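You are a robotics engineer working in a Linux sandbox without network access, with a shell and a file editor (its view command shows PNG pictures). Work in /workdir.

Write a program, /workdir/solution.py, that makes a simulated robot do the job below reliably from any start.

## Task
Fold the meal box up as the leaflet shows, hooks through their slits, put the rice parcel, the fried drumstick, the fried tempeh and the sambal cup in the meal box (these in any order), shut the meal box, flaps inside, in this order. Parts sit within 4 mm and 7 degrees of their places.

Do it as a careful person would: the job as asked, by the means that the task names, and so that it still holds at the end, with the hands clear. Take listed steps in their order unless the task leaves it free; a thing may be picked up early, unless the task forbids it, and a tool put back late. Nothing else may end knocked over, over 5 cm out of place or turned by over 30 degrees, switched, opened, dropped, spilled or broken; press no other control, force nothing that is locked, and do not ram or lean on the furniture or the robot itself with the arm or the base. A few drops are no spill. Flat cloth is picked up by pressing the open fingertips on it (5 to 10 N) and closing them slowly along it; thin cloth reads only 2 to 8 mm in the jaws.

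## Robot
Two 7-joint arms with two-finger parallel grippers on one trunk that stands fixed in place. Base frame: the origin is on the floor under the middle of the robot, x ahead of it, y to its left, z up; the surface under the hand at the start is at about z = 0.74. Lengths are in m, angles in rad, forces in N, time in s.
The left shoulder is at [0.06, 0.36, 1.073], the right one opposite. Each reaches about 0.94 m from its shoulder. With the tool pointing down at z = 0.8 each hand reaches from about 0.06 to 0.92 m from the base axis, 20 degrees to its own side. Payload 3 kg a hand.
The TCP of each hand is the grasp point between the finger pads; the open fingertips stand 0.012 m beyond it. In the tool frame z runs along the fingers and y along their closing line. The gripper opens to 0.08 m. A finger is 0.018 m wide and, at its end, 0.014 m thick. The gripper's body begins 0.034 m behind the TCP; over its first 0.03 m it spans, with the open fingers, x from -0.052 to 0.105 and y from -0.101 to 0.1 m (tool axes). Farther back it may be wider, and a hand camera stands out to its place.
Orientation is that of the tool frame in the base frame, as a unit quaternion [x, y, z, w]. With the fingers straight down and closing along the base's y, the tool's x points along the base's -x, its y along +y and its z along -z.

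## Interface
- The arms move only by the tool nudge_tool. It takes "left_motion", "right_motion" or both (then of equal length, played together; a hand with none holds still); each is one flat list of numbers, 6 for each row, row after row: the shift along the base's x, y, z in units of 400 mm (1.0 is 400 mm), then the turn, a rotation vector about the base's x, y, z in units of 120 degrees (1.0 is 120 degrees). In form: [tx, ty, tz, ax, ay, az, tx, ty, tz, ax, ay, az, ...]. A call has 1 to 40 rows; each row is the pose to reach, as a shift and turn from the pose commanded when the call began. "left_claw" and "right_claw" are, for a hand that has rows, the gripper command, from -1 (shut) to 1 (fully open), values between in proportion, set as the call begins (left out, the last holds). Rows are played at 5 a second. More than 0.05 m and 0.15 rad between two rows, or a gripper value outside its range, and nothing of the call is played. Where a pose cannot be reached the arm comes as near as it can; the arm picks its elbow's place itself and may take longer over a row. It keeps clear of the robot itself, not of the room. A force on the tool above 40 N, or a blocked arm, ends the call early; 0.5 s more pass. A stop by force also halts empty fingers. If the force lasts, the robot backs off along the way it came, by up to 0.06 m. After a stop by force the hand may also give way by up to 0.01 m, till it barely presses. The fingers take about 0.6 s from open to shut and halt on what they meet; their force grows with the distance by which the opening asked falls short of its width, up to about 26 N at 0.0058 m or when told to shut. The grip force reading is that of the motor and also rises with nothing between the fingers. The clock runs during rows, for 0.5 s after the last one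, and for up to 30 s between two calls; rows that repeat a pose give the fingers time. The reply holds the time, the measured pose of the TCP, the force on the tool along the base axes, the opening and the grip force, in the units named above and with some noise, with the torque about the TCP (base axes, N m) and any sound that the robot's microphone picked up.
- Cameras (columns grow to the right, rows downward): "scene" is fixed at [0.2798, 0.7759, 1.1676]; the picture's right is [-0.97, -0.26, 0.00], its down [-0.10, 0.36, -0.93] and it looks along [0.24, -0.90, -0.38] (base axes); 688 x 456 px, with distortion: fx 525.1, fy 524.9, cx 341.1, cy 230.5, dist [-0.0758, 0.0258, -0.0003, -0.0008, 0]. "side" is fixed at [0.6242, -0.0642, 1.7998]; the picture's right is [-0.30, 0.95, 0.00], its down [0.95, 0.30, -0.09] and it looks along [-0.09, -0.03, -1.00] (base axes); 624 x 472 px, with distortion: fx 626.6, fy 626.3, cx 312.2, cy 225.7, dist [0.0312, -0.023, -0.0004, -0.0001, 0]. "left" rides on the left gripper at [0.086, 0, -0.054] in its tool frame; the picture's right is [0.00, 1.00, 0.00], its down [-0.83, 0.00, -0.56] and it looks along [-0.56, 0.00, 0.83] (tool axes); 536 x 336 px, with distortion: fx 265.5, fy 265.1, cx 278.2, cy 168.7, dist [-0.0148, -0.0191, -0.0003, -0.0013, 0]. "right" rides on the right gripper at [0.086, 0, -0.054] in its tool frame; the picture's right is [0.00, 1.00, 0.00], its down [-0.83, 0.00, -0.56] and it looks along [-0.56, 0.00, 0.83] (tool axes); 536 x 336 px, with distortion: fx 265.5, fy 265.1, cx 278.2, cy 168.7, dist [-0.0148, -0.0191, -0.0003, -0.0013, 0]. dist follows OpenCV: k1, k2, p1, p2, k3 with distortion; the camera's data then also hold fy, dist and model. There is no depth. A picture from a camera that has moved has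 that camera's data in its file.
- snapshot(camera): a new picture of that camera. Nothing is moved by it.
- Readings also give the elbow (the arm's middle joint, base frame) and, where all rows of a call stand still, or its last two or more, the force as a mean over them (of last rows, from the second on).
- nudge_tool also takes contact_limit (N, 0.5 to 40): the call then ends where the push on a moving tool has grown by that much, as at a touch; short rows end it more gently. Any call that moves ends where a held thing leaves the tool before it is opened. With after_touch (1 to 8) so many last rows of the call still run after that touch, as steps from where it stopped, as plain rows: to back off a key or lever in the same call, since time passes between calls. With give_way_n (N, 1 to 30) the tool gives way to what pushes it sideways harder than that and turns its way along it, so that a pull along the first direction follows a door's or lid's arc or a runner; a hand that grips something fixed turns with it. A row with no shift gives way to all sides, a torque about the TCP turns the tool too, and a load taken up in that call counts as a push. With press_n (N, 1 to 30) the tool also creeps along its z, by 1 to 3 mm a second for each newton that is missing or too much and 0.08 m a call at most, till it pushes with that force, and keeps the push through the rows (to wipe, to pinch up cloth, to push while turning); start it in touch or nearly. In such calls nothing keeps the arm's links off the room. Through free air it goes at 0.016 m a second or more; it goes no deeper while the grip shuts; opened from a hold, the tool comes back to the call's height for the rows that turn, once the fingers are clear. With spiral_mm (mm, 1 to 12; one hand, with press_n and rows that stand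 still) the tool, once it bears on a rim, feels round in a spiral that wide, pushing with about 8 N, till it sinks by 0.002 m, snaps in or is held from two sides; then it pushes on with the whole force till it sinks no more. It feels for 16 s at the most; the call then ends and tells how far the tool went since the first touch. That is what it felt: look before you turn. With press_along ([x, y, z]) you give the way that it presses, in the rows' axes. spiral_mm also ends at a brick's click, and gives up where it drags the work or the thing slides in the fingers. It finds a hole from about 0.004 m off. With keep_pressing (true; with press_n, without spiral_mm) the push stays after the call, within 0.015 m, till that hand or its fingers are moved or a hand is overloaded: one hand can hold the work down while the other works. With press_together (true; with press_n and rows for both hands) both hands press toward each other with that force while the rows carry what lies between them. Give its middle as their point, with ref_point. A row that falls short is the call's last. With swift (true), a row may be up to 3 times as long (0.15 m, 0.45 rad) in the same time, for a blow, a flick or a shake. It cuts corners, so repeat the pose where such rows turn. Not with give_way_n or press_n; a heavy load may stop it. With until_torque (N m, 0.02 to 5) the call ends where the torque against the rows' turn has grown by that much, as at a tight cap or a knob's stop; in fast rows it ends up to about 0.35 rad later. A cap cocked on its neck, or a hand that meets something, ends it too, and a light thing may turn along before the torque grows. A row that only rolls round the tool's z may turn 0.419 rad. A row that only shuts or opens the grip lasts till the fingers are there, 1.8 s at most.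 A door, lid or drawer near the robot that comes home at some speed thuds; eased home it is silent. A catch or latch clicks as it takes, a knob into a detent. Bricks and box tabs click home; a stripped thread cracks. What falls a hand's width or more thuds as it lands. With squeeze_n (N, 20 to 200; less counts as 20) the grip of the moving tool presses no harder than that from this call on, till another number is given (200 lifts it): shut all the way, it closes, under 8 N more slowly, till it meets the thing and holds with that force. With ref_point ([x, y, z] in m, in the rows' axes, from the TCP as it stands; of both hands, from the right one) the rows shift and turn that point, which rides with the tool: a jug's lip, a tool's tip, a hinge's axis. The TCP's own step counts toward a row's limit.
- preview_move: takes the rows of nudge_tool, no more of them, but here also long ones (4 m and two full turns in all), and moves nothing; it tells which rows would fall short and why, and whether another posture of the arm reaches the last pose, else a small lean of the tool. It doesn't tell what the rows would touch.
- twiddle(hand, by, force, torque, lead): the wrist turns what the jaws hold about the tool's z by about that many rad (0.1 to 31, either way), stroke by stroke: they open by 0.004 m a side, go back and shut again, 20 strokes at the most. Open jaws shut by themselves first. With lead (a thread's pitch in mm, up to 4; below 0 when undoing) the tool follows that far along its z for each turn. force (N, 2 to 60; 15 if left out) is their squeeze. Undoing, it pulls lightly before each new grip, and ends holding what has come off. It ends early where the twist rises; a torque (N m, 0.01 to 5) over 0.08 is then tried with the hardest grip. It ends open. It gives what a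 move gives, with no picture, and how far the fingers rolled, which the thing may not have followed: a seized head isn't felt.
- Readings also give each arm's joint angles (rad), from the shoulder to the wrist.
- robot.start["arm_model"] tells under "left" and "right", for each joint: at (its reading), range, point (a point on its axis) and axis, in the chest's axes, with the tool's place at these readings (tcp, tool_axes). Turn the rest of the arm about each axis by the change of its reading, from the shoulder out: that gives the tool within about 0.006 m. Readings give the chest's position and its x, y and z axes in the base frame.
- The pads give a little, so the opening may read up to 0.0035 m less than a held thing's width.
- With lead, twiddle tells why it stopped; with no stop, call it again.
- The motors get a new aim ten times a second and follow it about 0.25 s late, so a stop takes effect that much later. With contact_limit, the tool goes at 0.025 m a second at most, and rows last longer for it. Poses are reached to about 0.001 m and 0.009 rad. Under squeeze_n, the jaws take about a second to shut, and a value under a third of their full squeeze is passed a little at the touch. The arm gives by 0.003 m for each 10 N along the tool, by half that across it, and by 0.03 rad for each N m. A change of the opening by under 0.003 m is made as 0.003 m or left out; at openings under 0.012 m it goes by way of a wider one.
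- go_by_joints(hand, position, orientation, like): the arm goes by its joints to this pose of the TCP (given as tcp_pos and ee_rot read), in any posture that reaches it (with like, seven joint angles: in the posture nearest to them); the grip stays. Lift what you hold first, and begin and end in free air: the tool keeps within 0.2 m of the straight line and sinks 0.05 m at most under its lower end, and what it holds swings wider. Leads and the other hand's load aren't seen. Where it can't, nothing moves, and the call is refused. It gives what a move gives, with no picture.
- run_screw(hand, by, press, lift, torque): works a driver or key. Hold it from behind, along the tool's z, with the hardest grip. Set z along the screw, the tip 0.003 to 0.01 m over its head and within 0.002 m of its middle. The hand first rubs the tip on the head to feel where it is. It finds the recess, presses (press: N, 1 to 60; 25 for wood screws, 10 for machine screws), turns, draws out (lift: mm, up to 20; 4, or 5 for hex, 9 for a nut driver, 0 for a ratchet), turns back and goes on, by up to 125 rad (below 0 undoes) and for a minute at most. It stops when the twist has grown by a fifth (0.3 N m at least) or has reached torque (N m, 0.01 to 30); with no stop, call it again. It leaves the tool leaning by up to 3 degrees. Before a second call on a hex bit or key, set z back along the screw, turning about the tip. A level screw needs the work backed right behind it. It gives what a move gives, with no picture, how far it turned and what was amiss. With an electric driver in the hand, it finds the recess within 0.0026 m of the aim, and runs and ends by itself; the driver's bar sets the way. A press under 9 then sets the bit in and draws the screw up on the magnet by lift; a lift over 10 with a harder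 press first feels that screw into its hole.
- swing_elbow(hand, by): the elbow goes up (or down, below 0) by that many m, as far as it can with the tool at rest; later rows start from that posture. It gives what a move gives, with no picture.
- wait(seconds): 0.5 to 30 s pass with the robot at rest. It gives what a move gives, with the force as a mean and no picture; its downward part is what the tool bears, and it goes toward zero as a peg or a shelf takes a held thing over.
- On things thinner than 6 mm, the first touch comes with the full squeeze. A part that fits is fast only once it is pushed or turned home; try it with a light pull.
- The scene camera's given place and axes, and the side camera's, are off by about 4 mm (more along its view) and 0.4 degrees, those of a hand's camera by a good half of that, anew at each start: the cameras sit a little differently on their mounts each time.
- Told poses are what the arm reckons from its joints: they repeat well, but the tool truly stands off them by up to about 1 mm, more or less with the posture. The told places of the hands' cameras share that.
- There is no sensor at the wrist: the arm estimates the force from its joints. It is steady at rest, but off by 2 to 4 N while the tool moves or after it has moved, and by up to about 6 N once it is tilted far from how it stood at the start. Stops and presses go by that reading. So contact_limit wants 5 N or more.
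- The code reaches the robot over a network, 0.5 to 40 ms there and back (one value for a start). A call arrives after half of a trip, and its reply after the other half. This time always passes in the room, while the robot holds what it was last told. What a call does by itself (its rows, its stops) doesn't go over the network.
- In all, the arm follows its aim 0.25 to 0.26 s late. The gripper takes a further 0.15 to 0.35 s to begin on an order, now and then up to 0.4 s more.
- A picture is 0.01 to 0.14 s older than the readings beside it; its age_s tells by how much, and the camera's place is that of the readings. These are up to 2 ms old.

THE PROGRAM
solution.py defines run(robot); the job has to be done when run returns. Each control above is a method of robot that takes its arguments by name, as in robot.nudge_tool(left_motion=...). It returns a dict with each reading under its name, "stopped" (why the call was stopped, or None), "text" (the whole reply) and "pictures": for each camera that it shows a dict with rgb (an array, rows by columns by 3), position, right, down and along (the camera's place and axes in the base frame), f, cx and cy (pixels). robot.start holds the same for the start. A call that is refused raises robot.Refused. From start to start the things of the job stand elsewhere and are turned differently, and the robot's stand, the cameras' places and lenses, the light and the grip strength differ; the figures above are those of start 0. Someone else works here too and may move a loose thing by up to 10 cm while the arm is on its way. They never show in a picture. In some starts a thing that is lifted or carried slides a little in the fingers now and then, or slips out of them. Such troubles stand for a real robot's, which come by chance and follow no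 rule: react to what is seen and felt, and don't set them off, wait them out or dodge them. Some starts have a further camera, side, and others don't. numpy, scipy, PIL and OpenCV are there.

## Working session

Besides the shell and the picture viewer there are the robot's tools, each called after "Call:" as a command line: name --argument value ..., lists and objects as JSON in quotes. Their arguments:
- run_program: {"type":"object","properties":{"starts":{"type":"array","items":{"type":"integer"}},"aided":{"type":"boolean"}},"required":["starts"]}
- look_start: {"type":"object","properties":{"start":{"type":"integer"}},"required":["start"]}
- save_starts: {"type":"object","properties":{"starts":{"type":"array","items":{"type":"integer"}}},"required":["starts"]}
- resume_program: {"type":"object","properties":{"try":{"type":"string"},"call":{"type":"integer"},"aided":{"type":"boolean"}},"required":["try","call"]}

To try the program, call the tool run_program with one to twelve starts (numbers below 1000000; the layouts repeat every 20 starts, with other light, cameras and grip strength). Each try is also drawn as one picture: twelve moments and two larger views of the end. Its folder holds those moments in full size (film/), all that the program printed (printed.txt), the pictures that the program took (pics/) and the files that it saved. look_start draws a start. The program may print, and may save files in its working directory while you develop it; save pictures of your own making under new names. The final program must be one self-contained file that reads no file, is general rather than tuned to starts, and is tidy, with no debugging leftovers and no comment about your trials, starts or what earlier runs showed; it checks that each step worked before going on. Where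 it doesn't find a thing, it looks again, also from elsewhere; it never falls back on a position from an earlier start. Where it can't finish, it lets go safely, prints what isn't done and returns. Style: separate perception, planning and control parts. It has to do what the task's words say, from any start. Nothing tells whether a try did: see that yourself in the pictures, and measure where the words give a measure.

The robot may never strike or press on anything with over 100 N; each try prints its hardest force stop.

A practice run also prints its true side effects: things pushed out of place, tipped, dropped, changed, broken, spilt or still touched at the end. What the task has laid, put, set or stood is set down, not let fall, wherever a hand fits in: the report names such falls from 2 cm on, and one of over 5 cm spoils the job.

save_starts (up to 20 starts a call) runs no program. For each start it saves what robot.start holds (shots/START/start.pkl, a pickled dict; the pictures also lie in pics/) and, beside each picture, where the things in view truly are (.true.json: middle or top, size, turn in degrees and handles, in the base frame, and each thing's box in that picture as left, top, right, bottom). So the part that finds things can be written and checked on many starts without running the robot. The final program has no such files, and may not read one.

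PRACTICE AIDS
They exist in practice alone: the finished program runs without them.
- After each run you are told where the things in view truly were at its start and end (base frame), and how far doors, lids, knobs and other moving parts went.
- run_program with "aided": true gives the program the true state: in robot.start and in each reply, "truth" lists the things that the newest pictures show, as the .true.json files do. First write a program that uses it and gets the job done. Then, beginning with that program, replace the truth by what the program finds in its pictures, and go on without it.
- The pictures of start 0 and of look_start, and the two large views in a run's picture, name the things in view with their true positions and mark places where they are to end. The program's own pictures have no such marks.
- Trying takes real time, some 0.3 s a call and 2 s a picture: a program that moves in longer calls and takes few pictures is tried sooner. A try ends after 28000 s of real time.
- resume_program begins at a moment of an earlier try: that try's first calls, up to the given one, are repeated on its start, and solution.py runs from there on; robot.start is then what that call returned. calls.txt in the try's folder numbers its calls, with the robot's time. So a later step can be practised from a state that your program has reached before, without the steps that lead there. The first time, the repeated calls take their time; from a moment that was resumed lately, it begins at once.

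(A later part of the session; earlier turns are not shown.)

Call:
run_program --starts '[142,145,146,152,154,156,157,158,155,141,143,148]' --aided true

```text
start 142: the program ran to its end; ended at 877 s after 522 calls; force stops 0; side effects: none; picture: runs/059_start142/film.png
truly, at the start (base frame, m): meal box middle [0.573, -0.093, 0.741], turned -97.0 degrees; rice parcel middle [0.581, -0.472, 0.76], turned 44.0 degrees; meal box inside top [0.573, -0.093, 0.741], turned -97.0 degrees; fried drumstick middle [0.711, 0.25, 0.759], turned 64.0 degrees; fried tempeh middle [0.797, 0.216, 0.753], turned 50.0 degrees; sambal cup middle [0.652, -0.535, 0.757], turned 48.0 degrees; meal box front right hook middle [0.481, -0.217, 0.741], turned to 0.0 degrees (shut 90.0, open 0.0); meal box front right corner tab middle [0.475, -0.19, 0.741], turned to 0.0 degrees (shut 90.0, open 0.0); meal box right wall middle [0.558, -0.209, 0.741], turned to 0.0 degrees (shut 90.0, open 0.0); meal box front left hook middle [0.515, 0.051, 0.741], turned to 0.0 degrees (shut 90.0, open 0.0); meal box front left corner tab middle [0.503, 0.026, 0.741], turned to 0.0 degrees (shut 90.0, open 0.0); meal box front wall middle [0.487, -0.082, 0.741], turned to -0.0 degrees (shut 90.0, open 0.0); meal box back right hook middle [0.632, -0.237, 0.741], turned to 0.0 degrees (shut 90.0, open 0.0); meal box left wall middle [0.588, 0.023, 0.741], turned to 0.0 degrees (shut 90.0, open 0.0); meal box back right corner tab middle [0.644, -0.212, 0.741], turned to 0.0 degrees (shut 90.0, open 0.0); meal box back left hook middle [0.666, 0.031, 0.741], turned to 0.0 degrees (shut 90.0, open 0.0)
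truly, at the end (base frame, m): meal box middle [0.561, 0.002, 0.741], turned -90.0 degrees; fried drumstick middle [0.565, 0.052, 0.756], turned 75.0 degrees; meal box right lid wing middle [0.563, -0.083, 0.789], turned to 96.8 degrees (shut 90.0, open 0.0); meal box left lid wing middle [0.563, 0.086, 0.789], turned to 97.6 degrees (shut 90.0, open 0.0); meal box right wall middle [0.561, -0.086, 0.77], turned to 90.9 degrees (shut 90.0, open 0.0); meal box left wall middle [0.562, 0.09, 0.77], turned to 91.2 degrees (shut 90.0, open 0.0); meal box back right corner tab middle [0.601, -0.088, 0.768], turned to 90.3 degrees (shut 90.0, open 0.0); meal box front right corner tab middle [0.521, -0.088, 0.768], turned to 89.8 degrees (shut 90.0, open 0.0); meal box back left corner tab middle [0.602, 0.092, 0.768], turned to 90.4 degrees (shut 90.0, open 0.0); meal box front left corner tab middle [0.522, 0.092, 0.768], turned to 90.0 degrees (shut 90.0, open 0.0); meal box back left hook middle [0.581, 0.087, 0.759], turned to 94.2 degrees (shut 90.0, open 0.0); meal box lid middle [0.563, 0.002, 0.799], turned to 90.3 degrees (shut 90.0, open 0.0); meal box tuck flap middle [0.505, 0.002, 0.785], turned to 87.7 degrees (shut 90.0, open 0.0); meal box back wall middle [0.62, 0.002, 0.769], turned to 89.3 degrees (shut 90.0, open 0.0); meal box front wall middle [0.503, 0.002, 0.769], turned to 89.7 degrees (shut 90.0, open 0.0); yellow tray middle [0.74, 0.248, 0.746], turned 56.0 degrees
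truly, parts that move: meal box front right hook turns from 90 (shut) to 0 (open) degrees: 0 at the start, -0.2 to 172 on the way, 94.2 at the end; meal box front right corner tab turns from 90 (shut) to 0 (open) degrees: 0 at the start, -0.2 to 90.7 on the way, 89.8 at the end; meal box right wall turns from 90 (shut) to 0 (open) degrees: 0 at the start, 0 to 167.3 on the way, 90.9 at the end; meal box front left hook turns from 90 (shut) to 0 (open) degrees: 0 at the start, -0.1 to 172 on the way, 94.7 at the end; meal box front left corner tab turns from 90 (shut) to 0 (open) degrees: 0 at the start, -0.2 to 90.8 on the way, 90 at the end; meal box front wall turns from 90 (shut) to 0 (open) degrees: -0 at the start, -0 to 90.5 on the way, 89.7 at the end; meal box back right hook turns from 90 (shut) to 0 (open) degrees: 0 at the start, -0.2 to 172 on the way, 94.2 at the end; meal box left wall turns from 90 (shut) to 0 (open) degrees: 0 at the start, 0 to 169.2 on the way, 91.2 at the end
The meal box is folded, filled and shut.

start 145: the program ran to its end; ended at 509 s after 294 calls; force stops 1, the hardest at 40 N; side effects: none; picture: runs/059_start145/film.png
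truly, at the start (base frame, m): meal box middle [0.614, 0.057, 0.741], turned -21.0 degrees; rice parcel middle [0.572, -0.389, 0.76], turned -172.0 degrees; meal box inside top [0.614, 0.057, 0.741], turned -21.0 degrees; fried drumstick middle [0.666, 0.429, 0.759], turned -94.0 degrees; fried tempeh middle [0.574, 0.428, 0.753], turned -108.0 degrees; sambal cup middle [0.552, -0.296, 0.757], turned -168.0 degrees; meal box front wall middle [0.583, -0.024, 0.741], turned to -0.0 degrees (shut 90.0, open 0.0); meal box left lid wing middle [0.587, 0.253, 0.741], turned to 0.0 degrees (shut 90.0, open 0.0); meal box front left corner tab middle [0.482, 0.017, 0.741], turned to 0.0 degrees (shut 90.0, open 0.0); yellow tray middle [0.638, 0.419, 0.746], turned -102.0 degrees; meal box tuck flap middle [0.701, 0.285, 0.741], turned to 0.0 degrees (shut 90.0, open 0.0); meal box lid middle [0.676, 0.219, 0.741], turned to -0.0 degrees (shut 90.0, open 0.0); meal box front right corner tab middle [0.686, -0.061, 0.741], turned to 0.0 degrees (shut 90.0, open 0.0); meal box front left hook middle [0.461, 0.034, 0.741], turned to 0.0 degrees (shut 90.0, open 0.0); meal box back left corner tab middle [0.543, 0.176, 0.741], turned to 0.0 degrees (shut 90.0, open 0.0); pink tray middle [0.563, -0.35, 0.746], turned -168.0 degrees
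truly, at the end (base frame, m): meal box middle [0.558, 0.002, 0.741], turned 88.0 degrees; rice parcel middle [0.572, -0.389, 0.76], turned -172.0 degrees; meal box inside top [0.558, 0.002, 0.741], turned 88.0 degrees; fried drumstick middle [0.666, 0.429, 0.759], turned -94.0 degrees; fried tempeh middle [0.574, 0.428, 0.753], turned -108.0 degrees; sambal cup middle [0.552, -0.296, 0.757], turned -168.0 degrees; meal box left wall middle [0.555, -0.086, 0.77], turned to 91.7 degrees (shut 90.0, open 0.0); meal box back left hook middle [0.478, -0.099, 0.778], turned to 94.2 degrees (shut 90.0, open 0.0); meal box right wall middle [0.562, 0.09, 0.77], turned to 90.7 degrees (shut 90.0, open 0.0); meal box back left corner tab middle [0.469, -0.094, 0.757], turned to 62.5 degrees (shut 90.0, open 0.0); meal box front right hook middle [0.639, 0.128, 0.746], turned to 94.4 degrees (shut 90.0, open 0.0); meal box back right hook middle [0.487, 0.14, 0.741], turned to 0.4 degrees (shut 90.0, open 0.0); meal box front left hook middle [0.629, -0.131, 0.746], turned to 93.7 degrees (shut 90.0, open 0.0); meal box front left corner tab middle [0.639, -0.11, 0.741], turned to 0.2 degrees (shut 90.0, open 0.0); meal box back wall middle [0.471, 0.005, 0.741], turned to 0.0 degrees (shut 90.0, open 0.0); meal box front wall middle [0.645, -0.002, 0.741], turned to 0.2 degrees (shut 90.0, open 0.0)
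truly, parts that move: meal box front wall turns from 90 (shut) to 0 (open) degrees: -0 at the start, -0 to 0.3 on the way, 0.2 at the end; meal box left lid wing turns from 90 (shut) to 0 (open) degrees: 0 at the start, -3.5 to 78.2 on the way, 36.7 at the end; meal box front left corner tab turns from 90 (shut) to 0 (open) degrees: 0 at the start, -0.2 to 0.2 on the way, 0.2 at the end; meal box tuck flap turns from 90 (shut) to 0 (open) degrees: 0 at the start, 0 to 0 on the way, -0 at the end; meal box lid turns from 90 (shut) to 0 (open) degrees: -0 at the start, -1.9 to 0.2 on the way, -0.2 at the end; meal box front right corner tab turns from 90 (shut) to 0 (open) degrees: 0 at the start, -0.2 to 0.2 on the way, -0 at the end; meal box front left hook turns from 90 (shut) to 0 (open) degrees: 0 at the start, -0.2 to 172 on the way, 93.7 at the end; meal box back left corner tab turns from 90 (shut) to 0 (open) degrees: 0 at the start, -0.1 to 126.9 on the way, 62.5 at the end
Setback in trying to calibrate the cameras: the box is not to be seen
Setback in trying to fold the back left hook: a move was stopped in row 9 (left hand): the force on the tool passed its limit at 40 N (the readings are from after the stop); the commanded pose is now the measured one
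Not done: fold the back left hook; crease the left wing; bend the back left tab; hook in the four corners; turn the box round; put the rice parcel in the box; put the fried tempeh in the box; put the fried drumstick in the box; put the sambal cup in the box; hook in any corner that has come loose; fold in the left wing; fold in the right wing; crease the tuck flap; bend the lid forward; shut the lid with its flaps inside

start 146: the program ran to its end; ended at 862 s after 507 calls; force stops 0; side effects: none; picture: runs/059_start146/film.png
truly, at the start (base frame, m): meal box middle [0.503, -0.11, 0.741], turned -127.0 degrees; rice parcel middle [0.648, -0.543, 0.76], turned -67.0 degrees; meal box inside top [0.503, -0.11, 0.741], turned -127.0 degrees; fried drumstick middle [0.545, 0.187, 0.759], turned -76.0 degrees; fried tempeh middle [0.459, 0.158, 0.753], turned -90.0 degrees; sambal cup middle [0.563, -0.586, 0.757], turned -63.0 degrees; meal box front left corner tab middle [0.5, 0.029, 0.741], turned to 0.0 degrees (shut 90.0, open 0.0); meal box front left hook middle [0.523, 0.044, 0.741], turned to 0.0 degrees (shut 90.0, open 0.0); yellow tray middle [0.523, 0.17, 0.746], turned -84.0 degrees; meal box left wall middle [0.573, -0.016, 0.741], turned to 0.0 degrees (shut 90.0, open 0.0); meal box front wall middle [0.434, -0.057, 0.741], turned to -0.0 degrees (shut 90.0, open 0.0); meal box back left hook middle [0.645, -0.048, 0.741], turned to 0.0 degrees (shut 90.0, open 0.0); meal box back left corner tab middle [0.637, -0.074, 0.741], turned to 0.0 degrees (shut 90.0, open 0.0); meal box back right hook middle [0.482, -0.263, 0.741], turned to 0.0 degrees (shut 90.0, open 0.0); meal box back right corner tab middle [0.505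, -0.248, 0.741], turned to 0.0 degrees (shut 90.0, open 0.0); meal box right wall middle [0.432, -0.203, 0.741], turned to 0.0 degrees (shut 90.0, open 0.0)
truly, at the end (base frame, m): meal box middle [0.455, -0.114, 0.741], turned -88.0 degrees; rice parcel middle [0.468, -0.163, 0.757], turned -93.0 degrees; meal box right lid wing middle [0.46, -0.199, 0.789], turned to 97.1 degrees (shut 90.0, open 0.0); meal box left lid wing middle [0.453, -0.03, 0.789], turned to 96.6 degrees (shut 90.0, open 0.0); meal box right wall middle [0.458, -0.202, 0.77], turned to 90.9 degrees (shut 90.0, open 0.0); meal box left wall middle [0.451, -0.026, 0.77], turned to 89.6 degrees (shut 90.0, open 0.0); meal box back right corner tab middle [0.498, -0.203, 0.768], turned to 90.3 degrees (shut 90.0, open 0.0); meal box back left corner tab middle [0.491, -0.022, 0.768], turned to 89.9 degrees (shut 90.0, open 0.0); meal box front right corner tab middle [0.418, -0.206, 0.768], turned to 89.8 degrees (shut 90.0, open 0.0); meal box front left corner tab middle [0.411, -0.026, 0.768], turned to 89.8 degrees (shut 90.0, open 0.0); meal box lid middle [0.457, -0.114, 0.799], turned to 90.0 degrees (shut 90.0, open 0.0); yellow tray middle [0.523, 0.17, 0.746], turned -84.0 degrees; meal box back wall middle [0.513, -0.112, 0.769], turned to 89.0 degrees (shut 90.0, open 0.0); meal box front wall middle [0.396, -0.117, 0.769], turned to 89.0 degrees (shut 90.0, open 0.0); pink tray middle [0.612, -0.561, 0.746], turned -63.0 degrees; leaflet middle [0.847, -0.106, 0.873], turned -76.0 degrees
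truly, parts that move: meal box front left corner tab turns from 90 (shut) to 0 (open) degrees: 0 at the start, -0.2 to 90.8 on the way, 89.8 at the end; meal box front left hook turns from 90 (shut) to 0 (open) degrees: 0 at the start, -0.1 to 172 on the way, 93.8 at the end; meal box left wall turns from 90 (shut) to 0 (open) degrees: 0 at the start, 0 to 169.1 on the way, 89.6 at the end; meal box front wall turns from 90 (shut) to 0 (open) degrees: -0 at the start, -0 to 90.4 on the way, 89 at the end; meal box back left hook turns from 90 (shut) to 0 (open) degrees: 0 at the start, -0.2 to 172 on the way, 94.3 at the end; meal box back left corner tab turns from 90 (shut) to 0 (open) degrees: 0 at the start, -0.2 to 123.4 on the way, 89.9 at the end; meal box back right hook turns from 90 (shut) to 0 (open) degrees: 0 at the start, -0.2 to 172 on the way, 93.3 at the end; meal box back right corner tab turns from 90 (shut) to 0 (open) degrees: 0 at the start, -0.2 to 123.8 on the way, 90.3 at the end
The meal box is folded, filled and shut.

start 152: the program ran to its end; ended at 850 s after 508 calls; force stops 0; side effects: none; picture: runs/059_start152/film.png
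truly, at the start (base frame, m): meal box middle [0.687, 0.057, 0.741], turned 103.0 degrees; rice parcel middle [0.524, -0.214, 0.76], turned 4.0 degrees; meal box inside top [0.687, 0.057, 0.741], turned 103.0 degrees; fried drumstick middle [0.688, 0.405, 0.759], turned -34.0 degrees; fried tempeh middle [0.643, 0.325, 0.753], turned -48.0 degrees; sambal cup middle [0.537, -0.308, 0.757], turned 8.0 degrees; meal box back left hook middle [0.642, -0.092, 0.741], turned to 0.0 degrees (shut 90.0, open 0.0); meal box back left corner tab middle [0.627, -0.068, 0.741], turned to 0.0 degrees (shut 90.0, open 0.0); meal box left lid wing middle [0.539, -0.074, 0.741], turned to 0.0 degrees (shut 90.0, open 0.0); pink tray middle [0.53, -0.254, 0.746], turned 8.0 degrees; meal box left wall middle [0.712, -0.057, 0.741], turned to 0.0 degrees (shut 90.0, open 0.0); meal box back right hook middle [0.583, 0.172, 0.741], turned to 0.0 degrees (shut 90.0, open 0.0); meal box lid middle [0.518, 0.019, 0.741], turned to -0.0 degrees (shut 90.0, open 0.0); meal box back wall middle [0.602, 0.038, 0.741], turned to -0.0 degrees (shut 90.0, open 0.0); meal box right lid wing middle [0.497, 0.112, 0.741], turned to 0.0 degrees (shut 90.0, open 0.0); meal box back right corner tab middle [0.579, 0.144, 0.741], turned to 0.0 degrees (shut 90.0, open 0.0)
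truly, at the end (base frame, m): meal box middle [0.561, 0.059, 0.741], turned -95.0 degrees; rice parcel middle [0.569, 0.007, 0.757], turned -95.0 degrees; meal box left lid wing middle [0.57, 0.143, 0.788], turned to 96.9 degrees (shut 90.0, open 0.0); meal box right lid wing middle [0.554, -0.025, 0.788], turned to 97.0 degrees (shut 90.0, open 0.0); meal box left wall middle [0.569, 0.147, 0.77], turned to 90.9 degrees (shut 90.0, open 0.0); meal box right wall middle [0.553, -0.029, 0.77], turned to 89.7 degrees (shut 90.0, open 0.0); meal box back left corner tab middle [0.609, 0.145, 0.768], turned to 90.3 degrees (shut 90.0, open 0.0); meal box back right corner tab middle [0.592, -0.034, 0.768], turned to 89.7 degrees (shut 90.0, open 0.0); meal box front left corner tab middle [0.529, 0.153, 0.768], turned to 88.8 degrees (shut 90.0, open 0.0); meal box front right corner tab middle [0.512, -0.027, 0.768], turned to 89.5 degrees (shut 90.0, open 0.0); meal box lid middle [0.562, 0.059, 0.798], turned to 89.9 degrees (shut 90.0, open 0.0); meal box tuck flap middle [0.504, 0.065, 0.785], turned to 87.4 degrees (shut 90.0, open 0.0); meal box back wall middle [0.619, 0.054, 0.769], turned to 90.0 degrees (shut 90.0, open 0.0); meal box front wall middle [0.502, 0.065, 0.769], turned to 88.3 degrees (shut 90.0, open 0.0); pink tray middle [0.53, -0.254, 0.746], turned 8.0 degrees; yellow tray middle [0.683, 0.377, 0.746], turned -42.0 degrees
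truly, parts that move: meal box back left hook turns from 90 (shut) to 0 (open) degrees: 0 at the start, -0.1 to 172 on the way, 84.6 at the end; meal box back left corner tab turns from 90 (shut) to 0 (open) degrees: 0 at the start, -0.2 to 123.1 on the way, 90.3 at the end; meal box left lid wing turns from 90 (shut) to 0 (open) degrees: 0 at the start, -3.1 to 172 on the way, 96.9 at the end; meal box left wall turns from 90 (shut) to 0 (open) degrees: 0 at the start, 0 to 167.7 on the way, 90.9 at the end; meal box back right hook turns from 90 (shut) to 0 (open) degrees: 0 at the start, -0.3 to 172 on the way, 94.7 at the end; meal box lid turns from 90 (shut) to 0 (open) degrees: -0 at the start, -3 to 89.9 on the way, 89.9 at the end; meal box back wall turns from 90 (shut) to 0 (open) degrees: -0 at the start, -0 to 90.5 on the way, 90 at the end; meal box right lid wing turns from 90 (shut) to 0 (open) degrees: 0 at the start, 0 to 172 on the way, 97 at the end
The meal box is folded, filled and shut.

start 154: the program ran to its end; ended at 880 s after 519 calls; force stops 0; side effects: none; picture: runs/059_start154/film.png
truly, at the start (base frame, m): meal box middle [0.523, -0.043, 0.741], turned -129.0 degrees; rice parcel middle [0.665, -0.368, 0.76], turned -56.0 degrees; meal box inside top [0.523, -0.043, 0.741], turned -129.0 degrees; fried drumstick middle [0.559, 0.288, 0.759], turned 57.0 degrees; fried tempeh middle [0.64, 0.245, 0.753], turned 43.0 degrees; sambal cup middle [0.59, -0.427, 0.757], turned -52.0 degrees; meal box back right hook middle [0.496, -0.196, 0.741], turned to 0.0 degrees (shut 90.0, open 0.0); meal box right lid wing middle [0.596, -0.227, 0.741], turned to 0.0 degrees (shut 90.0, open 0.0); meal box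 back right corner tab middle [0.52, -0.181, 0.741], turned to 0.0 degrees (shut 90.0, open 0.0); meal box right wall middle [0.448, -0.134, 0.741], turned to 0.0 degrees (shut 90.0, open 0.0); pink tray middle [0.634, -0.393, 0.746], turned -52.0 degrees; meal box front left hook middle [0.549, 0.11, 0.741], turned to 0.0 degrees (shut 90.0, open 0.0); meal box left wall middle [0.597, 0.048, 0.741], turned to 0.0 degrees (shut 90.0, open 0.0); yellow tray middle [0.587, 0.284, 0.746], turned 49.0 degrees; meal box lid middle [0.657, -0.153, 0.741], turned to -0.0 degrees (shut 90.0, open 0.0); meal box front left corner tab middle [0.526, 0.095, 0.741], turned to 0.0 degrees (shut 90.0, open 0.0)
truly, at the end (base frame, m): meal box middle [0.507, -0.033, 0.741], turned -86.0 degrees; meal box left lid wing middle [0.503, 0.051, 0.789], turned to 96.7 degrees (shut 90.0, open 0.0); meal box right lid wing middle [0.514, -0.117, 0.789], turned to 98.5 degrees (shut 90.0, open 0.0); meal box left wall middle [0.501, 0.055, 0.77], turned to 89.6 degrees (shut 90.0, open 0.0); meal box right wall middle [0.512, -0.121, 0.77], turned to 91.2 degrees (shut 90.0, open 0.0); meal box back left corner tab middle [0.541, 0.059, 0.768], turned to 89.7 degrees (shut 90.0, open 0.0); meal box back right corner tab middle [0.553, -0.121, 0.768], turned to 90.4 degrees (shut 90.0, open 0.0); meal box front right corner tab middle [0.473, -0.126, 0.768], turned to 89.9 degrees (shut 90.0, open 0.0); meal box front left corner tab middle [0.461, 0.054, 0.768], turned to 89.7 degrees (shut 90.0, open 0.0); meal box back left hook middle [0.52, 0.053, 0.759], turned to 94.3 degrees (shut 90.0, open 0.0); meal box lid middle [0.509, -0.033, 0.798], turned to 90.6 degrees (shut 90.0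, open 0.0); meal box tuck flap middle [0.451, -0.037, 0.785], turned to 86.5 degrees (shut 90.0, open 0.0); meal box back wall middle [0.565, -0.03, 0.769], turned to 89.1 degrees (shut 90.0, open 0.0); meal box front wall middle [0.448, -0.037, 0.769], turned to 89.1 degrees (shut 90.0, open 0.0); yellow tray middle [0.587, 0.284, 0.746], turned 49.0 degrees; pink tray middle [0.634, -0.393, 0.746], turned -52.0 degrees
truly, parts that move: meal box back right hook turns from 90 (shut) to 0 (open) degrees: 0 at the start, -0.1 to 172 on the way, 94 at the end; meal box right lid wing turns from 90 (shut) to 0 (open) degrees: 0 at the start, -3.7 to 172 on the way, 98.5 at the end; meal box back right corner tab turns from 90 (shut) to 0 (open) degrees: 0 at the start, -0.2 to 126.1 on the way, 90.4 at the end; meal box right wall turns from 90 (shut) to 0 (open) degrees: 0 at the start, 0 to 168.9 on the way, 91.2 at the end; meal box front left hook turns from 90 (shut) to 0 (open) degrees: 0 at the start, -0.2 to 172 on the way, 94 at the end; meal box left wall turns from 90 (shut) to 0 (open) degrees: 0 at the start, 0 to 168.6 on the way, 89.6 at the end; meal box lid turns from 90 (shut) to 0 (open) degrees: -0 at the start, -3.7 to 90.6 on the way, 90.6 at the end; meal box front left corner tab turns from 90 (shut) to 0 (open) degrees: 0 at the start, -0.2 to 90.7 on the way, 89.7 at the end
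The meal box is folded, filled and shut.

start 156: the program ran to its end; ended at 901 s after 556 calls; force stops 1, the hardest at 40 N; side effects: none; picture: runs/059_start156/film.png
truly, at the start (base frame, m): meal box middle [0.519, -0.145, 0.741], turned 163.0 degrees; rice parcel middle [0.68, -0.445, 0.76], turned -94.0 degrees; meal box inside top [0.519, -0.145, 0.742], turned 163.0 degrees; fried drumstick middle [0.57, 0.191, 0.759], turned 127.0 degrees; fried tempeh middle [0.639, 0.252, 0.753], turned 113.0 degrees; sambal cup middle [0.585, -0.445, 0.758], turned -90.0 degrees; meal box left lid wing middle [0.561, -0.338, 0.741], turned to -0.0 degrees (shut 90.0, open 0.0); pink tray middle [0.64, -0.445, 0.747], turned -90.0 degrees; yellow tray middle [0.584, 0.216, 0.746], turned 119.0 degrees; meal box lid middle [0.47, -0.311, 0.741], turned to -0.0 degrees (shut 90.0, open 0.0); meal box back left corner tab middle [0.599, -0.258, 0.741], turned to 0.0 degrees (shut 90.0, open 0.0); meal box tuck flap middle [0.45, -0.379, 0.741], turned to 0.0 degrees (shut 90.0, open 0.0); meal box back left hook middle [0.627, -0.257, 0.741], turned to 0.0 degrees (shut 90.0, open 0.0); meal box back wall middle [0.494, -0.229, 0.741], turned to -0.0 degrees (shut 90.0, open 0.0); meal box left wall middle [0.632, -0.179, 0.741], turned to 0.0 degrees (shut 90.0, open 0.0); meal box right lid wing middle [0.378, -0.284, 0.741], turned to 0.0 degrees (shut 90.0, open 0.0)
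truly, at the end (base frame, m): meal box middle [0.498, -0.094, 0.741], turned -86.0 degrees; rice parcel middle [0.514, -0.144, 0.757], turned -93.0 degrees; meal box right lid wing middle [0.507, -0.178, 0.788], turned to 96.4 degrees (shut 90.0, open 0.0); meal box left lid wing middle [0.494, -0.01, 0.788], turned to 96.7 degrees (shut 90.0, open 0.0); meal box right wall middle [0.505, -0.182, 0.77], turned to 90.5 degrees (shut 90.0, open 0.0); meal box left wall middle [0.492, -0.006, 0.77], turned to 89.6 degrees (shut 90.0, open 0.0); meal box back right corner tab middle [0.545, -0.181, 0.768], turned to 90.3 degrees (shut 90.0, open 0.0); meal box back left corner tab middle [0.531, -0.001, 0.768], turned to 89.8 degrees (shut 90.0, open 0.0); meal box front right corner tab middle [0.465, -0.187, 0.768], turned to 89.8 degrees (shut 90.0, open 0.0); meal box front left corner tab middle [0.452, -0.007, 0.768], turned to 89.7 degrees (shut 90.0, open 0.0); meal box back right hook middle [0.524, -0.177, 0.759], turned to 94.2 degrees (shut 90.0, open 0.0); meal box lid middle [0.5, -0.094, 0.798], turned to 91.1 degrees (shut 90.0, open 0.0); meal box tuck flap middle [0.442, -0.098, 0.784], turned to 85.9 degrees (shut 90.0, open 0.0); meal box back wall middle [0.557, -0.09, 0.769], turned to 89.0 degrees (shut 90.0, open 0.0); meal box front wall middle [0.44, -0.099, 0.769], turned to 88.9 degrees (shut 90.0, open 0.0); yellow tray middle [0.584, 0.216, 0.746], turned 119.0 degrees
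truly, parts that move: meal box left lid wing turns from 90 (shut) to 0 (open) degrees: -0 at the start, -0.2 to 172 on the way, 96.7 at the end; meal box lid turns from 90 (shut) to 0 (open) degrees: -0 at the start, -1.8 to 91.1 on the way, 91.1 at the end; meal box back left corner tab turns from 90 (shut) to 0 (open) degrees: 0 at the start, -0.2 to 122.7 on the way, 89.8 at the end; meal box tuck flap turns from 90 (shut) to 0 (open) degrees: 0 at the start, -0.1 to 110.9 on the way, 85.9 at the end; meal box back left hook turns from 90 (shut) to 0 (open) degrees: 0 at the start, -0.3 to 172 on the way, 94.3 at the end; meal box back wall turns from 90 (shut) to 0 (open) degrees: -0 at the start, -0 to 90.5 on the way, 89 at the end; meal box left wall turns from 90 (shut) to 0 (open) degrees: 0 at the start, 0 to 167.9 on the way, 89.6 at the end; meal box right lid wing turns from 90 (shut) to 0 (open) degrees: 0 at the start, -0.3 to 172 on the way, 96.4 at the end
Setback in trying to bend the back right tab: a move was stopped in row 5 (right hand): the force on the tool passed its limit at 40 N (the readings are from after the stop); the commanded pose is now the measured one
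The meal box is folded, filled and shut.

start 157: the program ran to its end; ended at 928 s after 565 calls; force stops 0; side effects: none; picture: runs/059_start157/film.png
truly, at the start (base frame, m): meal box middle [0.619, -0.055, 0.741], turned -1.0 degrees; rice parcel middle [0.709, -0.362, 0.76], turned -121.0 degrees; meal box inside top [0.619, -0.055, 0.741], turned -1.0 degrees; fried drumstick middle [0.664, 0.415, 0.759], turned -153.0 degrees; fried tempeh middle [0.617, 0.494, 0.753], turned -167.0 degrees; sambal cup middle [0.625, -0.319, 0.757], turned -117.0 degrees; meal box front left corner tab middle [0.509, -0.138, 0.741], turned to 0.0 degrees (shut 90.0, open 0.0); meal box front left hook middle [0.483, -0.128, 0.741], turned to 0.0 degrees (shut 90.0, open 0.0); meal box front wall middle [0.618, -0.142, 0.741], turned to -0.0 degrees (shut 90.0, open 0.0); meal box left wall middle [0.502, -0.053, 0.741], turned to 0.0 degrees (shut 90.0, open 0.0); meal box tuck flap middle [0.624, 0.189, 0.741], turned to 0.0 degrees (shut 90.0, open 0.0); meal box left lid wing middle [0.527, 0.12, 0.741], turned to 0.0 degrees (shut 90.0, open 0.0); meal box back left hook middle [0.486, 0.024, 0.741], turned to 0.0 degrees (shut 90.0, open 0.0); meal box front right corner tab middle [0.726, -0.142, 0.741], turned to 0.0 degrees (shut 90.0, open 0.0); meal box back left corner tab middle [0.512, 0.033, 0.741], turned to 0.0 degrees (shut 90.0, open 0.0); pink tray middle [0.674, -0.344, 0.746], turned -117.0 degrees
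truly, at the end (base frame, m): meal box middle [0.559, -0.003, 0.741], turned -88.0 degrees; meal box left lid wing middle [0.558, 0.081, 0.789], turned to 99.0 degrees (shut 90.0, open 0.0); meal box right lid wing middle [0.564, -0.087, 0.789], turned to 97.0 degrees (shut 90.0, open 0.0); meal box left wall middle [0.556, 0.085, 0.77], turned to 91.2 degrees (shut 90.0, open 0.0); meal box right wall middle [0.562, -0.09, 0.77], turned to 91.1 degrees (shut 90.0, open 0.0); meal box back left corner tab middle [0.596, 0.088, 0.768], turned to 90.4 degrees (shut 90.0, open 0.0); meal box back right corner tab middle [0.602, -0.091, 0.768], turned to 90.4 degrees (shut 90.0, open 0.0); meal box front left corner tab middle [0.516, 0.086, 0.768], turned to 89.9 degrees (shut 90.0, open 0.0); meal box front right corner tab middle [0.522, -0.094, 0.768], turned to 89.9 degrees (shut 90.0, open 0.0); meal box lid middle [0.561, -0.003, 0.798], turned to 90.5 degrees (shut 90.0, open 0.0); meal box tuck flap middle [0.503, -0.005, 0.785], turned to 86.2 degrees (shut 90.0, open 0.0); meal box back wall middle [0.618, -0.001, 0.769], turned to 89.3 degrees (shut 90.0, open 0.0); meal box front wall middle [0.5, -0.005, 0.769], turned to 88.4 degrees (shut 90.0, open 0.0); pink tray middle [0.674, -0.344, 0.746], turned -117.0 degrees; yellow tray middle [0.642, 0.434, 0.746], turned -161.0 degrees
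truly, parts that move: meal box front left corner tab turns from 90 (shut) to 0 (open) degrees: 0 at the start, -0.2 to 90.9 on the way, 89.9 at the end; meal box front left hook turns from 90 (shut) to 0 (open) degrees: 0 at the start, -0.1 to 172 on the way, 87.9 at the end; meal box front wall turns from 90 (shut) to 0 (open) degrees: -0 at the start, -0 to 88.6 on the way, 88.4 at the end; meal box left wall turns from 90 (shut) to 0 (open) degrees: 0 at the start, 0 to 168.8 on the way, 91.2 at the end; meal box tuck flap turns from 90 (shut) to 0 (open) degrees: 0 at the start, -0.7 to 106.3 on the way, 86.2 at the end; meal box left lid wing turns from 90 (shut) to 0 (open) degrees: 0 at the start, -3.7 to 172 on the way, 99 at the end; meal box back left hook turns from 90 (shut) to 0 (open) degrees: 0 at the start, -0.1 to 172 on the way, 94.4 at the end; meal box front right corner tab turns from 90 (shut) to 0 (open) degrees: 0 at the start, -0.2 to 90.8 on the way, 89.9 at the end
Setback in trying to calibrate the cameras: the box is not to be seen
Setback in trying to calibrate the cameras: the box is not to be seen
The meal box is folded, filled and shut.

start 158: the program ran to its end; ended at 848 s after 506 calls; force stops 0; side effects: none; picture: runs/059_start158/film.png
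truly, at the start (base frame, m): meal box middle [0.575, 0.042, 0.741], turned -175.0 degrees; rice parcel middle [0.651, -0.338, 0.76], turned -12.0 degrees; meal box inside top [0.575, 0.042, 0.741], turned -175.0 degrees; fried drumstick middle [0.789, 0.307, 0.759], turned -7.0 degrees; fried tempeh middle [0.785, 0.215, 0.753], turned -21.0 degrees; sambal cup middle [0.637, -0.432, 0.757], turned -8.0 degrees; meal box front left corner tab middle [0.676, 0.137, 0.741], turned to 0.0 degrees (shut 90.0, open 0.0); meal box front left hook middle [0.703, 0.13, 0.741], turned to 0.0 degrees (shut 90.0, open 0.0); meal box front wall middle [0.568, 0.128, 0.741], turned to -0.0 degrees (shut 90.0, open 0.0); meal box tuck flap middle [0.597, -0.201, 0.741], turned to 0.0 degrees (shut 90.0, open 0.0); yellow tray middle [0.797, 0.279, 0.746], turned -15.0 degrees; meal box right lid wing middle [0.495, -0.139, 0.741], turned to 0.0 degrees (shut 90.0, open 0.0); meal box lid middle [0.591, -0.131, 0.741], turned to -0.0 degrees (shut 90.0, open 0.0); meal box left wall middle [0.692, 0.052, 0.741], turned to 0.0 degrees (shut 90.0, open 0.0); meal box back right corner tab middle [0.474, -0.053, 0.741], turned to 0.0 degrees (shut 90.0, open 0.0); pink tray middle [0.645, -0.378, 0.746], turned -8.0 degrees
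truly, at the end (base frame, m): meal box middle [0.5, 0.0, 0.741], turned -89.0 degrees; rice parcel middle [0.516, -0.05, 0.757], turned -87.0 degrees; meal box right lid wing middle [0.504, -0.084, 0.788], turned to 96.7 degrees (shut 90.0, open 0.0); meal box left lid wing middle [0.5, 0.085, 0.788], turned to 96.7 degrees (shut 90.0, open 0.0); meal box right wall middle [0.502, -0.088, 0.77], turned to 90.8 degrees (shut 90.0, open 0.0); meal box left wall middle [0.498, 0.088, 0.77], turned to 90.7 degrees (shut 90.0, open 0.0); meal box back right corner tab middle [0.542, -0.089, 0.768], turned to 90.3 degrees (shut 90.0, open 0.0); meal box back left corner tab middle [0.538, 0.091, 0.768], turned to 90.3 degrees (shut 90.0, open 0.0); meal box front right corner tab middle [0.462, -0.091, 0.768], turned to 89.8 degrees (shut 90.0, open 0.0); meal box front left corner tab middle [0.458, 0.089, 0.768], turned to 89.9 degrees (shut 90.0, open 0.0); meal box lid middle [0.502, 0.0, 0.798], turned to 90.9 degrees (shut 90.0, open 0.0); meal box tuck flap middle [0.444, -0.001, 0.785], turned to 86.3 degrees (shut 90.0, open 0.0); meal box back wall middle [0.559, 0.001, 0.769], turned to 89.1 degrees (shut 90.0, open 0.0); meal box front wall middle [0.441, -0.001, 0.769], turned to 89.0 degrees (shut 90.0, open 0.0); pink tray middle [0.645, -0.378, 0.746], turned -8.0 degrees; yellow tray middle [0.797, 0.279, 0.746], turned -15.0 degrees
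truly, parts that move: meal box front left corner tab turns from 90 (shut) to 0 (open) degrees: 0 at the start, -0.2 to 90.8 on the way, 89.9 at the end; meal box front left hook turns from 90 (shut) to 0 (open) degrees: 0 at the start, -0.1 to 172 on the way, 94.3 at the end; meal box front wall turns from 90 (shut) to 0 (open) degrees: -0 at the start, -0 to 90.5 on the way, 89 at the end; meal box tuck flap turns from 90 (shut) to 0 (open) degrees: 0 at the start, -0.3 to 109.9 on the way, 86.3 at the end; meal box right lid wing turns from 90 (shut) to 0 (open) degrees: 0 at the start, -0.1 to 172 on the way, 96.7 at the end; meal box lid turns from 90 (shut) to 0 (open) degrees: -0 at the start, -1.3 to 90.9 on the way, 90.9 at the end; meal box left wall turns from 90 (shut) to 0 (open) degrees: 0 at the start, 0 to 168.7 on the way, 90.7 at the end; meal box back right corner tab turns from 90 (shut) to 0 (open) degrees: 0 at the start, -0.1 to 122.4 on the way, 90.3 at the end
The meal box is folded, filled and shut.

start 155: the program ran to its end; ended at 350 s after 202 calls; force stops 0; side effects: none; picture: runs/059_start155/film.png
truly, at the start (base frame, m): meal box middle [0.553, -0.203, 0.741], turned -106.0 degrees; rice parcel middle [0.658, -0.466, 0.76], turned 67.0 degrees; meal box inside top [0.553, -0.203, 0.741], turned -106.0 degrees; fried drumstick middle [0.722, 0.155, 0.759], turned -38.0 degrees; fried tempeh middle [0.671, 0.079, 0.753], turned -52.0 degrees; sambal cup middle [0.748, -0.497, 0.757], turned 71.0 degrees; yellow tray middle [0.714, 0.127, 0.746], turned -46.0 degrees; meal box back left hook middle [0.665, -0.095, 0.741], turned to 0.0 degrees (shut 90.0, open 0.0); meal box left wall middle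 [0.587, -0.091, 0.741], turned to 0.0 degrees (shut 90.0, open 0.0); meal box back left corner tab middle [0.666, -0.123, 0.741], turned to 0.0 degrees (shut 90.0, open 0.0); meal box front left hook middle [0.519, -0.052, 0.741], turned to 0.0 degrees (shut 90.0, open 0.0); meal box left lid wing middle [0.746, -0.16, 0.741], turned to 0.0 degrees (shut 90.0, open 0.0); meal box front left corner tab middle [0.502, -0.074, 0.741], turned to 0.0 degrees (shut 90.0, open 0.0); meal box back wall middle [0.637, -0.228, 0.741], turned to -0.0 degrees (shut 90.0, open 0.0); leaflet middle [0.996, -0.07, 0.873], turned -87.0 degrees; meal box lid middle [0.72, -0.252, 0.741], turned to -0.0 degrees (shut 90.0, open 0.0)
truly, at the end (base frame, m): meal box middle [0.505, -0.144, 0.741], turned 92.0 degrees; rice parcel middle [0.658, -0.466, 0.76], turned 67.0 degrees; meal box inside top [0.505, -0.144, 0.742], turned 92.0 degrees; fried drumstick middle [0.722, 0.155, 0.759], turned -38.0 degrees; fried tempeh middle [0.671, 0.079, 0.753], turned -52.0 degrees; sambal cup middle [0.748, -0.497, 0.757], turned 71.0 degrees; meal box left lid wing middle [0.336, -0.246, 0.74], turned to 0.1 degrees (shut 90.0, open 0.0); meal box back left hook middle [0.434, -0.282, 0.741], turned to -0.0 degrees (shut 90.0, open 0.0); meal box back left corner tab middle [0.424, -0.256, 0.741], turned to 0.1 degrees (shut 90.0, open 0.0)
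truly, parts that move: meal box back left hook turns from 90 (shut) to 0 (open) degrees: 0 at the start, 0 to 0 on the way, -0 at the end; meal box left wall turns from 90 (shut) to 0 (open) degrees: 0 at the start, 0 to 0 on the way, 0 at the end; meal box back left corner tab turns from 90 (shut) to 0 (open) degrees: 0 at the start, 0 to 0.1 on the way, 0.1 at the end; meal box front left hook turns from 90 (shut) to 0 (open) degrees: 0 at the start, 0 to 0 on the way, -0 at the end; meal box left lid wing turns from 90 (shut) to 0 (open) degrees: 0 at the start, 0 to 0.1 on the way, 0.1 at the end; meal box front left corner tab turns from 90 (shut) to 0 (open) degrees: 0 at the start, 0 to 0.1 on the way, 0.1 at the end; meal box back wall turns from 90 (shut) to 0 (open) degrees: -0 at the start, -0.3 to -0 on the way, -0.3 at the end; meal box lid turns from 90 (shut) to 0 (open) degrees: -0 at the start, -0.4 to -0 on the way, -0.4 at the end
Setback in trying to slide the blank to the table's edge: the box is not to be seen
Setback in trying to slide the blank to the table's edge: the box is not to be seen
Setback in trying to calibrate the cameras: the box is not to be seen
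Setback in trying to calibrate the cameras: the box is not to be seen
Setback in trying to calibrate the cameras: the box is not to be seen
Setback in trying to calibrate the cameras: the box is not to be seen
Not done: calibrate the cameras; fold up the left wall; fold up the right wall; fold the front right hook; fold the back right hook; crease the right wing; bend the back right tab; fold the front left hook; fold the back left hook; crease the left wing; bend the back left tab; hook in the four corners; turn the box round; put the rice parcel in the box; put the fried tempeh in the box; put the fried drumstick in the box; put the sambal cup in the box; hook in any corner that has come loose; fold in the left wing; fold in the right wing; crease the tuck flap; bend the lid forward; shut the lid with its flaps inside

start 141: the program ran to its end; ended at 826 s after 486 calls; force stops 0; side effects: none; picture: runs/059_start141/film.png
truly, at the start (base frame, m): meal box middle [0.61, -0.162, 0.741], turned 81.0 degrees; rice parcel middle [0.618, -0.412, 0.76], turned -103.0 degrees; meal box inside top [0.61, -0.162, 0.741], turned 81.0 degrees; fried drumstick middle [0.562, 0.283, 0.759], turned -87.0 degrees; fried tempeh middle [0.471, 0.272, 0.753], turned -101.0 degrees; sambal cup middle [0.525, -0.398, 0.757], turned -99.0 degrees; meal box back left hook middle [0.513, -0.283, 0.741], turned to 0.0 degrees (shut 90.0, open 0.0); meal box back left corner tab middle [0.508, -0.256, 0.741], turned to 0.0 degrees (shut 90.0, open 0.0); meal box right lid wing middle [0.455, -0.04, 0.741], turned to 0.0 degrees (shut 90.0, open 0.0); meal box left wall middle [0.591, -0.278, 0.741], turned to 0.0 degrees (shut 90.0, open 0.0); pink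 tray middle [0.579, -0.406, 0.746], turned -99.0 degrees; meal box left lid wing middle [0.424, -0.229, 0.741], turned to 0.0 degrees (shut 90.0, open 0.0); meal box back right hook middle [0.557, -0.017, 0.741], turned to 0.0 degrees (shut 90.0, open 0.0); meal box back right corner tab middle [0.543, -0.041, 0.741], turned to 0.0 degrees (shut 90.0, open 0.0); meal box front left hook middle [0.663, -0.308, 0.741], turned to 0.0 degrees (shut 90.0, open 0.0); meal box front left corner tab middle [0.677, -0.284, 0.741], turned to 0.0 degrees (shut 90.0, open 0.0)
truly, at the end (base frame, m): meal box middle [0.453, -0.009, 0.741], turned -87.0 degrees; rice parcel middle [0.474, -0.057, 0.757], turned -84.0 degrees; meal box right lid wing middle [0.459, -0.093, 0.789], turned to 96.8 degrees (shut 90.0, open 0.0); meal box left lid wing middle [0.451, 0.075, 0.789], turned to 97.0 degrees (shut 90.0, open 0.0); meal box right wall middle [0.457, -0.097, 0.77], turned to 90.8 degrees (shut 90.0, open 0.0); meal box left wall middle [0.449, 0.079, 0.77], turned to 90.9 degrees (shut 90.0, open 0.0); meal box back left corner tab middle [0.489, 0.083, 0.768], turned to 90.3 degrees (shut 90.0, open 0.0); meal box back right corner tab middle [0.497, -0.097, 0.768], turned to 90.3 degrees (shut 90.0, open 0.0); meal box front right corner tab middle [0.417, -0.101, 0.768], turned to 89.8 degrees (shut 90.0, open 0.0); meal box front left corner tab middle [0.409, 0.079, 0.768], turned to 89.9 degrees (shut 90.0, open 0.0); meal box lid middle [0.455, -0.009, 0.798], turned to 90.7 degrees (shut 90.0, open 0.0); meal box tuck flap middle [0.397, -0.012, 0.785], turned to 86.5 degrees (shut 90.0, open 0.0); meal box back wall middle [0.512, -0.006, 0.769], turned to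 89.1 degrees (shut 90.0, open 0.0); yellow tray middle [0.536, 0.271, 0.746], turned -95.0 degrees; meal box front wall middle [0.394, -0.012, 0.769], turned to 89.1 degrees (shut 90.0, open 0.0); pink tray middle [0.579, -0.406, 0.746], turned -99.0 degrees
truly, parts that move: meal box back left hook turns from 90 (shut) to 0 (open) degrees: 0 at the start, -0.3 to 172 on the way, 94.3 at the end; meal box back left corner tab turns from 90 (shut) to 0 (open) degrees: 0 at the start, -0.2 to 121.9 on the way, 90.3 at the end; meal box right lid wing turns from 90 (shut) to 0 (open) degrees: 0 at the start, -0.1 to 172 on the way, 96.8 at the end; meal box left wall turns from 90 (shut) to 0 (open) degrees: 0 at the start, 0 to 167.9 on the way, 90.9 at the end; meal box left lid wing turns from 90 (shut) to 0 (open) degrees: 0 at the start, -0.1 to 172 on the way, 97 at the end; meal box back right hook turns from 90 (shut) to 0 (open) degrees: 0 at the start, -0.1 to 172 on the way, 94.3 at the end; meal box back right corner tab turns from 90 (shut) to 0 (open) degrees: 0 at the start, -0.2 to 124.1 on the way, 90.3 at the end; meal box front left hook turns from 90 (shut) to 0 (open) degrees: 0 at the start, -0.2 to 172 on the way, 94 at the end
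The meal box is folded, filled and shut.

start 143: the program ran to its end; ended at 869 s after 541 calls; force stops 0; side effects: none; picture: runs/059_start143/film.png
truly, at the start (base frame, m): meal box middle [0.523, 0.017, 0.741], turned 129.0 degrees; rice parcel middle [0.605, -0.369, 0.76], turned 109.0 degrees; meal box inside top [0.523, 0.017, 0.741], turned 129.0 degrees; fried drumstick middle [0.521, 0.34, 0.759], turned 165.0 degrees; fried tempeh middle [0.538, 0.431, 0.753], turned 151.0 degrees; sambal cup middle [0.692, -0.333, 0.757], turned 113.0 degrees; yellow tray middle [0.517, 0.369, 0.746], turned 157.0 degrees; pink tray middle [0.642, -0.354, 0.746], turned 113.0 degrees; meal box front right hook middle [0.497, 0.17, 0.741], turned to 0.0 degrees (shut 90.0, open 0.0); meal box front right corner tab middle [0.521, 0.156, 0.741], turned to 0.0 degrees (shut 90.0, open 0.0); meal box back left hook middle [0.548, -0.136, 0.741], turned to 0.0 degrees (shut 90.0, open 0.0); meal box back left corner tab middle [0.525, -0.121, 0.741], turned to 0.0 degrees (shut 90.0, open 0.0); meal box right wall middle [0.449, 0.109, 0.741], turned to 0.0 degrees (shut 90.0, open 0.0); meal box left wall middle [0.596, -0.074, 0.741], turned to 0.0 degrees (shut 90.0, open 0.0); meal box front left hook middle [0.667, -0.04, 0.741], turned to 0.0 degrees (shut 90.0, open 0.0); meal box left lid wing middle [0.448, -0.166, 0.741], turned to 0.0 degrees (shut 90.0, open 0.0)
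truly, at the end (base frame, m): meal box middle [0.45, -0.003, 0.741], turned -88.0 degrees; rice parcel middle [0.47, -0.052, 0.757], turned 85.0 degrees; meal box left lid wing middle [0.449, 0.081, 0.789], turned to 96.6 degrees (shut 90.0, open 0.0); meal box right lid wing middle [0.455, -0.088, 0.789], turned to 97.1 degrees (shut 90.0, open 0.0); meal box left wall middle [0.447, 0.085, 0.77], turned to 89.6 degrees (shut 90.0, open 0.0); meal box right wall middle [0.453, -0.091, 0.77], turned to 90.5 degrees (shut 90.0, open 0.0); meal box back left corner tab middle [0.487, 0.088, 0.768], turned to 89.9 degrees (shut 90.0, open 0.0); meal box back right corner tab middle [0.493, -0.092, 0.768], turned to 90.3 degrees (shut 90.0, open 0.0); meal box front left corner tab middle [0.407, 0.086, 0.768], turned to 89.7 degrees (shut 90.0, open 0.0); meal box front right corner tab middle [0.414, -0.095, 0.768], turned to 89.8 degrees (shut 90.0, open 0.0); meal box back right hook middle [0.472, -0.087, 0.759], turned to 94.0 degrees (shut 90.0, open 0.0); meal box lid middle [0.452, -0.003, 0.799], turned to 90.2 degrees (shut 90.0, open 0.0); meal box tuck flap middle [0.394, -0.005, 0.786], turned to 86.8 degrees (shut 90.0, open 0.0); meal box back wall middle [0.509, -0.001, 0.769], turned to 89.1 degrees (shut 90.0, open 0.0); meal box front wall middle [0.392, -0.005, 0.769], turned to 89.0 degrees (shut 90.0, open 0.0); yellow tray middle [0.517, 0.369, 0.746], turned 157.0 degrees
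truly, parts that move: meal box front right hook turns from 90 (shut) to 0 (open) degrees: 0 at the start, -0.1 to 172 on the way, 94.3 at the end; meal box front right corner tab turns from 90 (shut) to 0 (open) degrees: 0 at the start, -0.2 to 90.7 on the way, 89.8 at the end; meal box back left hook turns from 90 (shut) to 0 (open) degrees: 0 at the start, -0.2 to 172 on the way, 94.3 at the end; meal box back left corner tab turns from 90 (shut) to 0 (open) degrees: 0 at the start, -0.2 to 122 on the way, 89.9 at the end; meal box right wall turns from 90 (shut) to 0 (open) degrees: 0 at the start, 0 to 169.1 on the way, 90.5 at the end; meal box left wall turns from 90 (shut) to 0 (open) degrees: 0 at the start, 0 to 167.3 on the way, 89.6 at the end; meal box front left hook turns from 90 (shut) to 0 (open) degrees: 0 at the start, -0.2 to 172 on the way, 94.3 at the end; meal box left lid wing turns from 90 (shut) to 0 (open) degrees: 0 at the start, -0.3 to 172 on the way, 96.6 at the end
Setback in trying to hook in the four corners: the wall slipped off the fingers
The meal box is folded, filled and shut.

start 148: the program ran to its end; ended at 870 s after 523 calls; force stops 0; side effects: none; picture: runs/059_start148/film.png
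truly, at the start (base frame, m): meal box middle [0.623, 0.013, 0.741], turned -169.0 degrees; rice parcel middle [0.602, -0.333, 0.76], turned 23.0 degrees; meal box inside top [0.623, 0.013, 0.741], turned -169.0 degrees; fried drumstick middle [0.676, 0.365, 0.759], turned 45.0 degrees; fried tempeh middle [0.746, 0.306, 0.753], turned 31.0 degrees; sambal cup middle [0.645, -0.418, 0.757], turned 27.0 degrees; yellow tray middle [0.703, 0.355, 0.746], turned 37.0 degrees; meal box front wall middle [0.605, 0.098, 0.741], turned to -0.0 degrees (shut 90.0, open 0.0); meal box right lid wing middle [0.563, -0.176, 0.741], turned to 0.0 degrees (shut 90.0, open 0.0); meal box front right corner tab middle [0.499, 0.075, 0.741], turned to 0.0 degrees (shut 90.0, open 0.0); meal box lid middle [0.657, -0.157, 0.741], turned to -0.0 degrees (shut 90.0, open 0.0); meal box back right corner tab middle [0.533, -0.093, 0.741], turned to 0.0 degrees (shut 90.0, open 0.0); meal box front right hook middle [0.475, 0.061, 0.741], turned to 0.0 degrees (shut 90.0, open 0.0); meal box tuck flap middle [0.671, -0.226, 0.741], turned to 0.0 degrees (shut 90.0, open 0.0); meal box back right hook middle [0.505, -0.089, 0.741], turned to 0.0 degrees (shut 90.0, open 0.0); meal box front left corner tab middle [0.712, 0.118, 0.741], turned to 0.0 degrees (shut 90.0, open 0.0)
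truly, at the end (base frame, m): meal box middle [0.551, -0.001, 0.741], turned -88.0 degrees; meal box left lid wing middle [0.549, 0.083, 0.79], turned to 97.0 degrees (shut 90.0, open 0.0); meal box right lid wing middle [0.557, -0.086, 0.79], turned to 97.0 degrees (shut 90.0, open 0.0); meal box left wall middle [0.547, 0.086, 0.77], turned to 91.1 degrees (shut 90.0, open 0.0); meal box right wall middle [0.555, -0.089, 0.77], turned to 91.2 degrees (shut 90.0, open 0.0); meal box back left corner tab middle [0.587, 0.09, 0.768], turned to 90.4 degrees (shut 90.0, open 0.0); meal box back right corner tab middle [0.595, -0.09, 0.768], turned to 90.4 degrees (shut 90.0, open 0.0); meal box front left corner tab middle [0.508, 0.087, 0.768], turned to 89.9 degrees (shut 90.0, open 0.0); meal box front right corner tab middle [0.515, -0.093, 0.768], turned to 89.8 degrees (shut 90.0, open 0.0); meal box lid middle [0.553, -0.001, 0.799], turned to 89.6 degrees (shut 90.0, open 0.0); meal box tuck flap middle [0.495, -0.004, 0.787], turned to 88.2 degrees (shut 90.0, open 0.0); meal box back wall middle [0.61, 0.001, 0.769], turned to 89.2 degrees (shut 90.0, open 0.0); meal box front wall middle [0.493, -0.004, 0.769], turned to 89.7 degrees (shut 90.0, open 0.0); pink tray middle [0.62, -0.369, 0.746], turned 27.0 degrees; yellow tray middle [0.703, 0.355, 0.746], turned 37.0 degrees
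truly, parts that move: meal box front wall turns from 90 (shut) to 0 (open) degrees: -0 at the start, -0 to 90.5 on the way, 89.7 at the end; meal box right lid wing turns from 90 (shut) to 0 (open) degrees: 0 at the start, -3.4 to 172 on the way, 97 at the end; meal box front right corner tab turns from 90 (shut) to 0 (open) degrees: 0 at the start, -0.2 to 90.7 on the way, 89.8 at the end; meal box lid turns from 90 (shut) to 0 (open) degrees: -0 at the start, -4.3 to 89.6 on the way, 89.6 at the end; meal box back right corner tab turns from 90 (shut) to 0 (open) degrees: 0 at the start, -0.2 to 121.3 on the way, 90.4 at the end; meal box front right hook turns from 90 (shut) to 0 (open) degrees: 0 at the start, -0.3 to 172 on the way, 93.9 at the end; meal box tuck flap turns from 90 (shut) to 0 (open) degrees: 0 at the start, -0.2 to 108 on the way, 88.2 at the end; meal box back right hook turns from 90 (shut) to 0 (open) degrees: 0 at the start, -0.1 to 172 on the way, 93.7 at the end
The meal box is folded, filled and shut.
```

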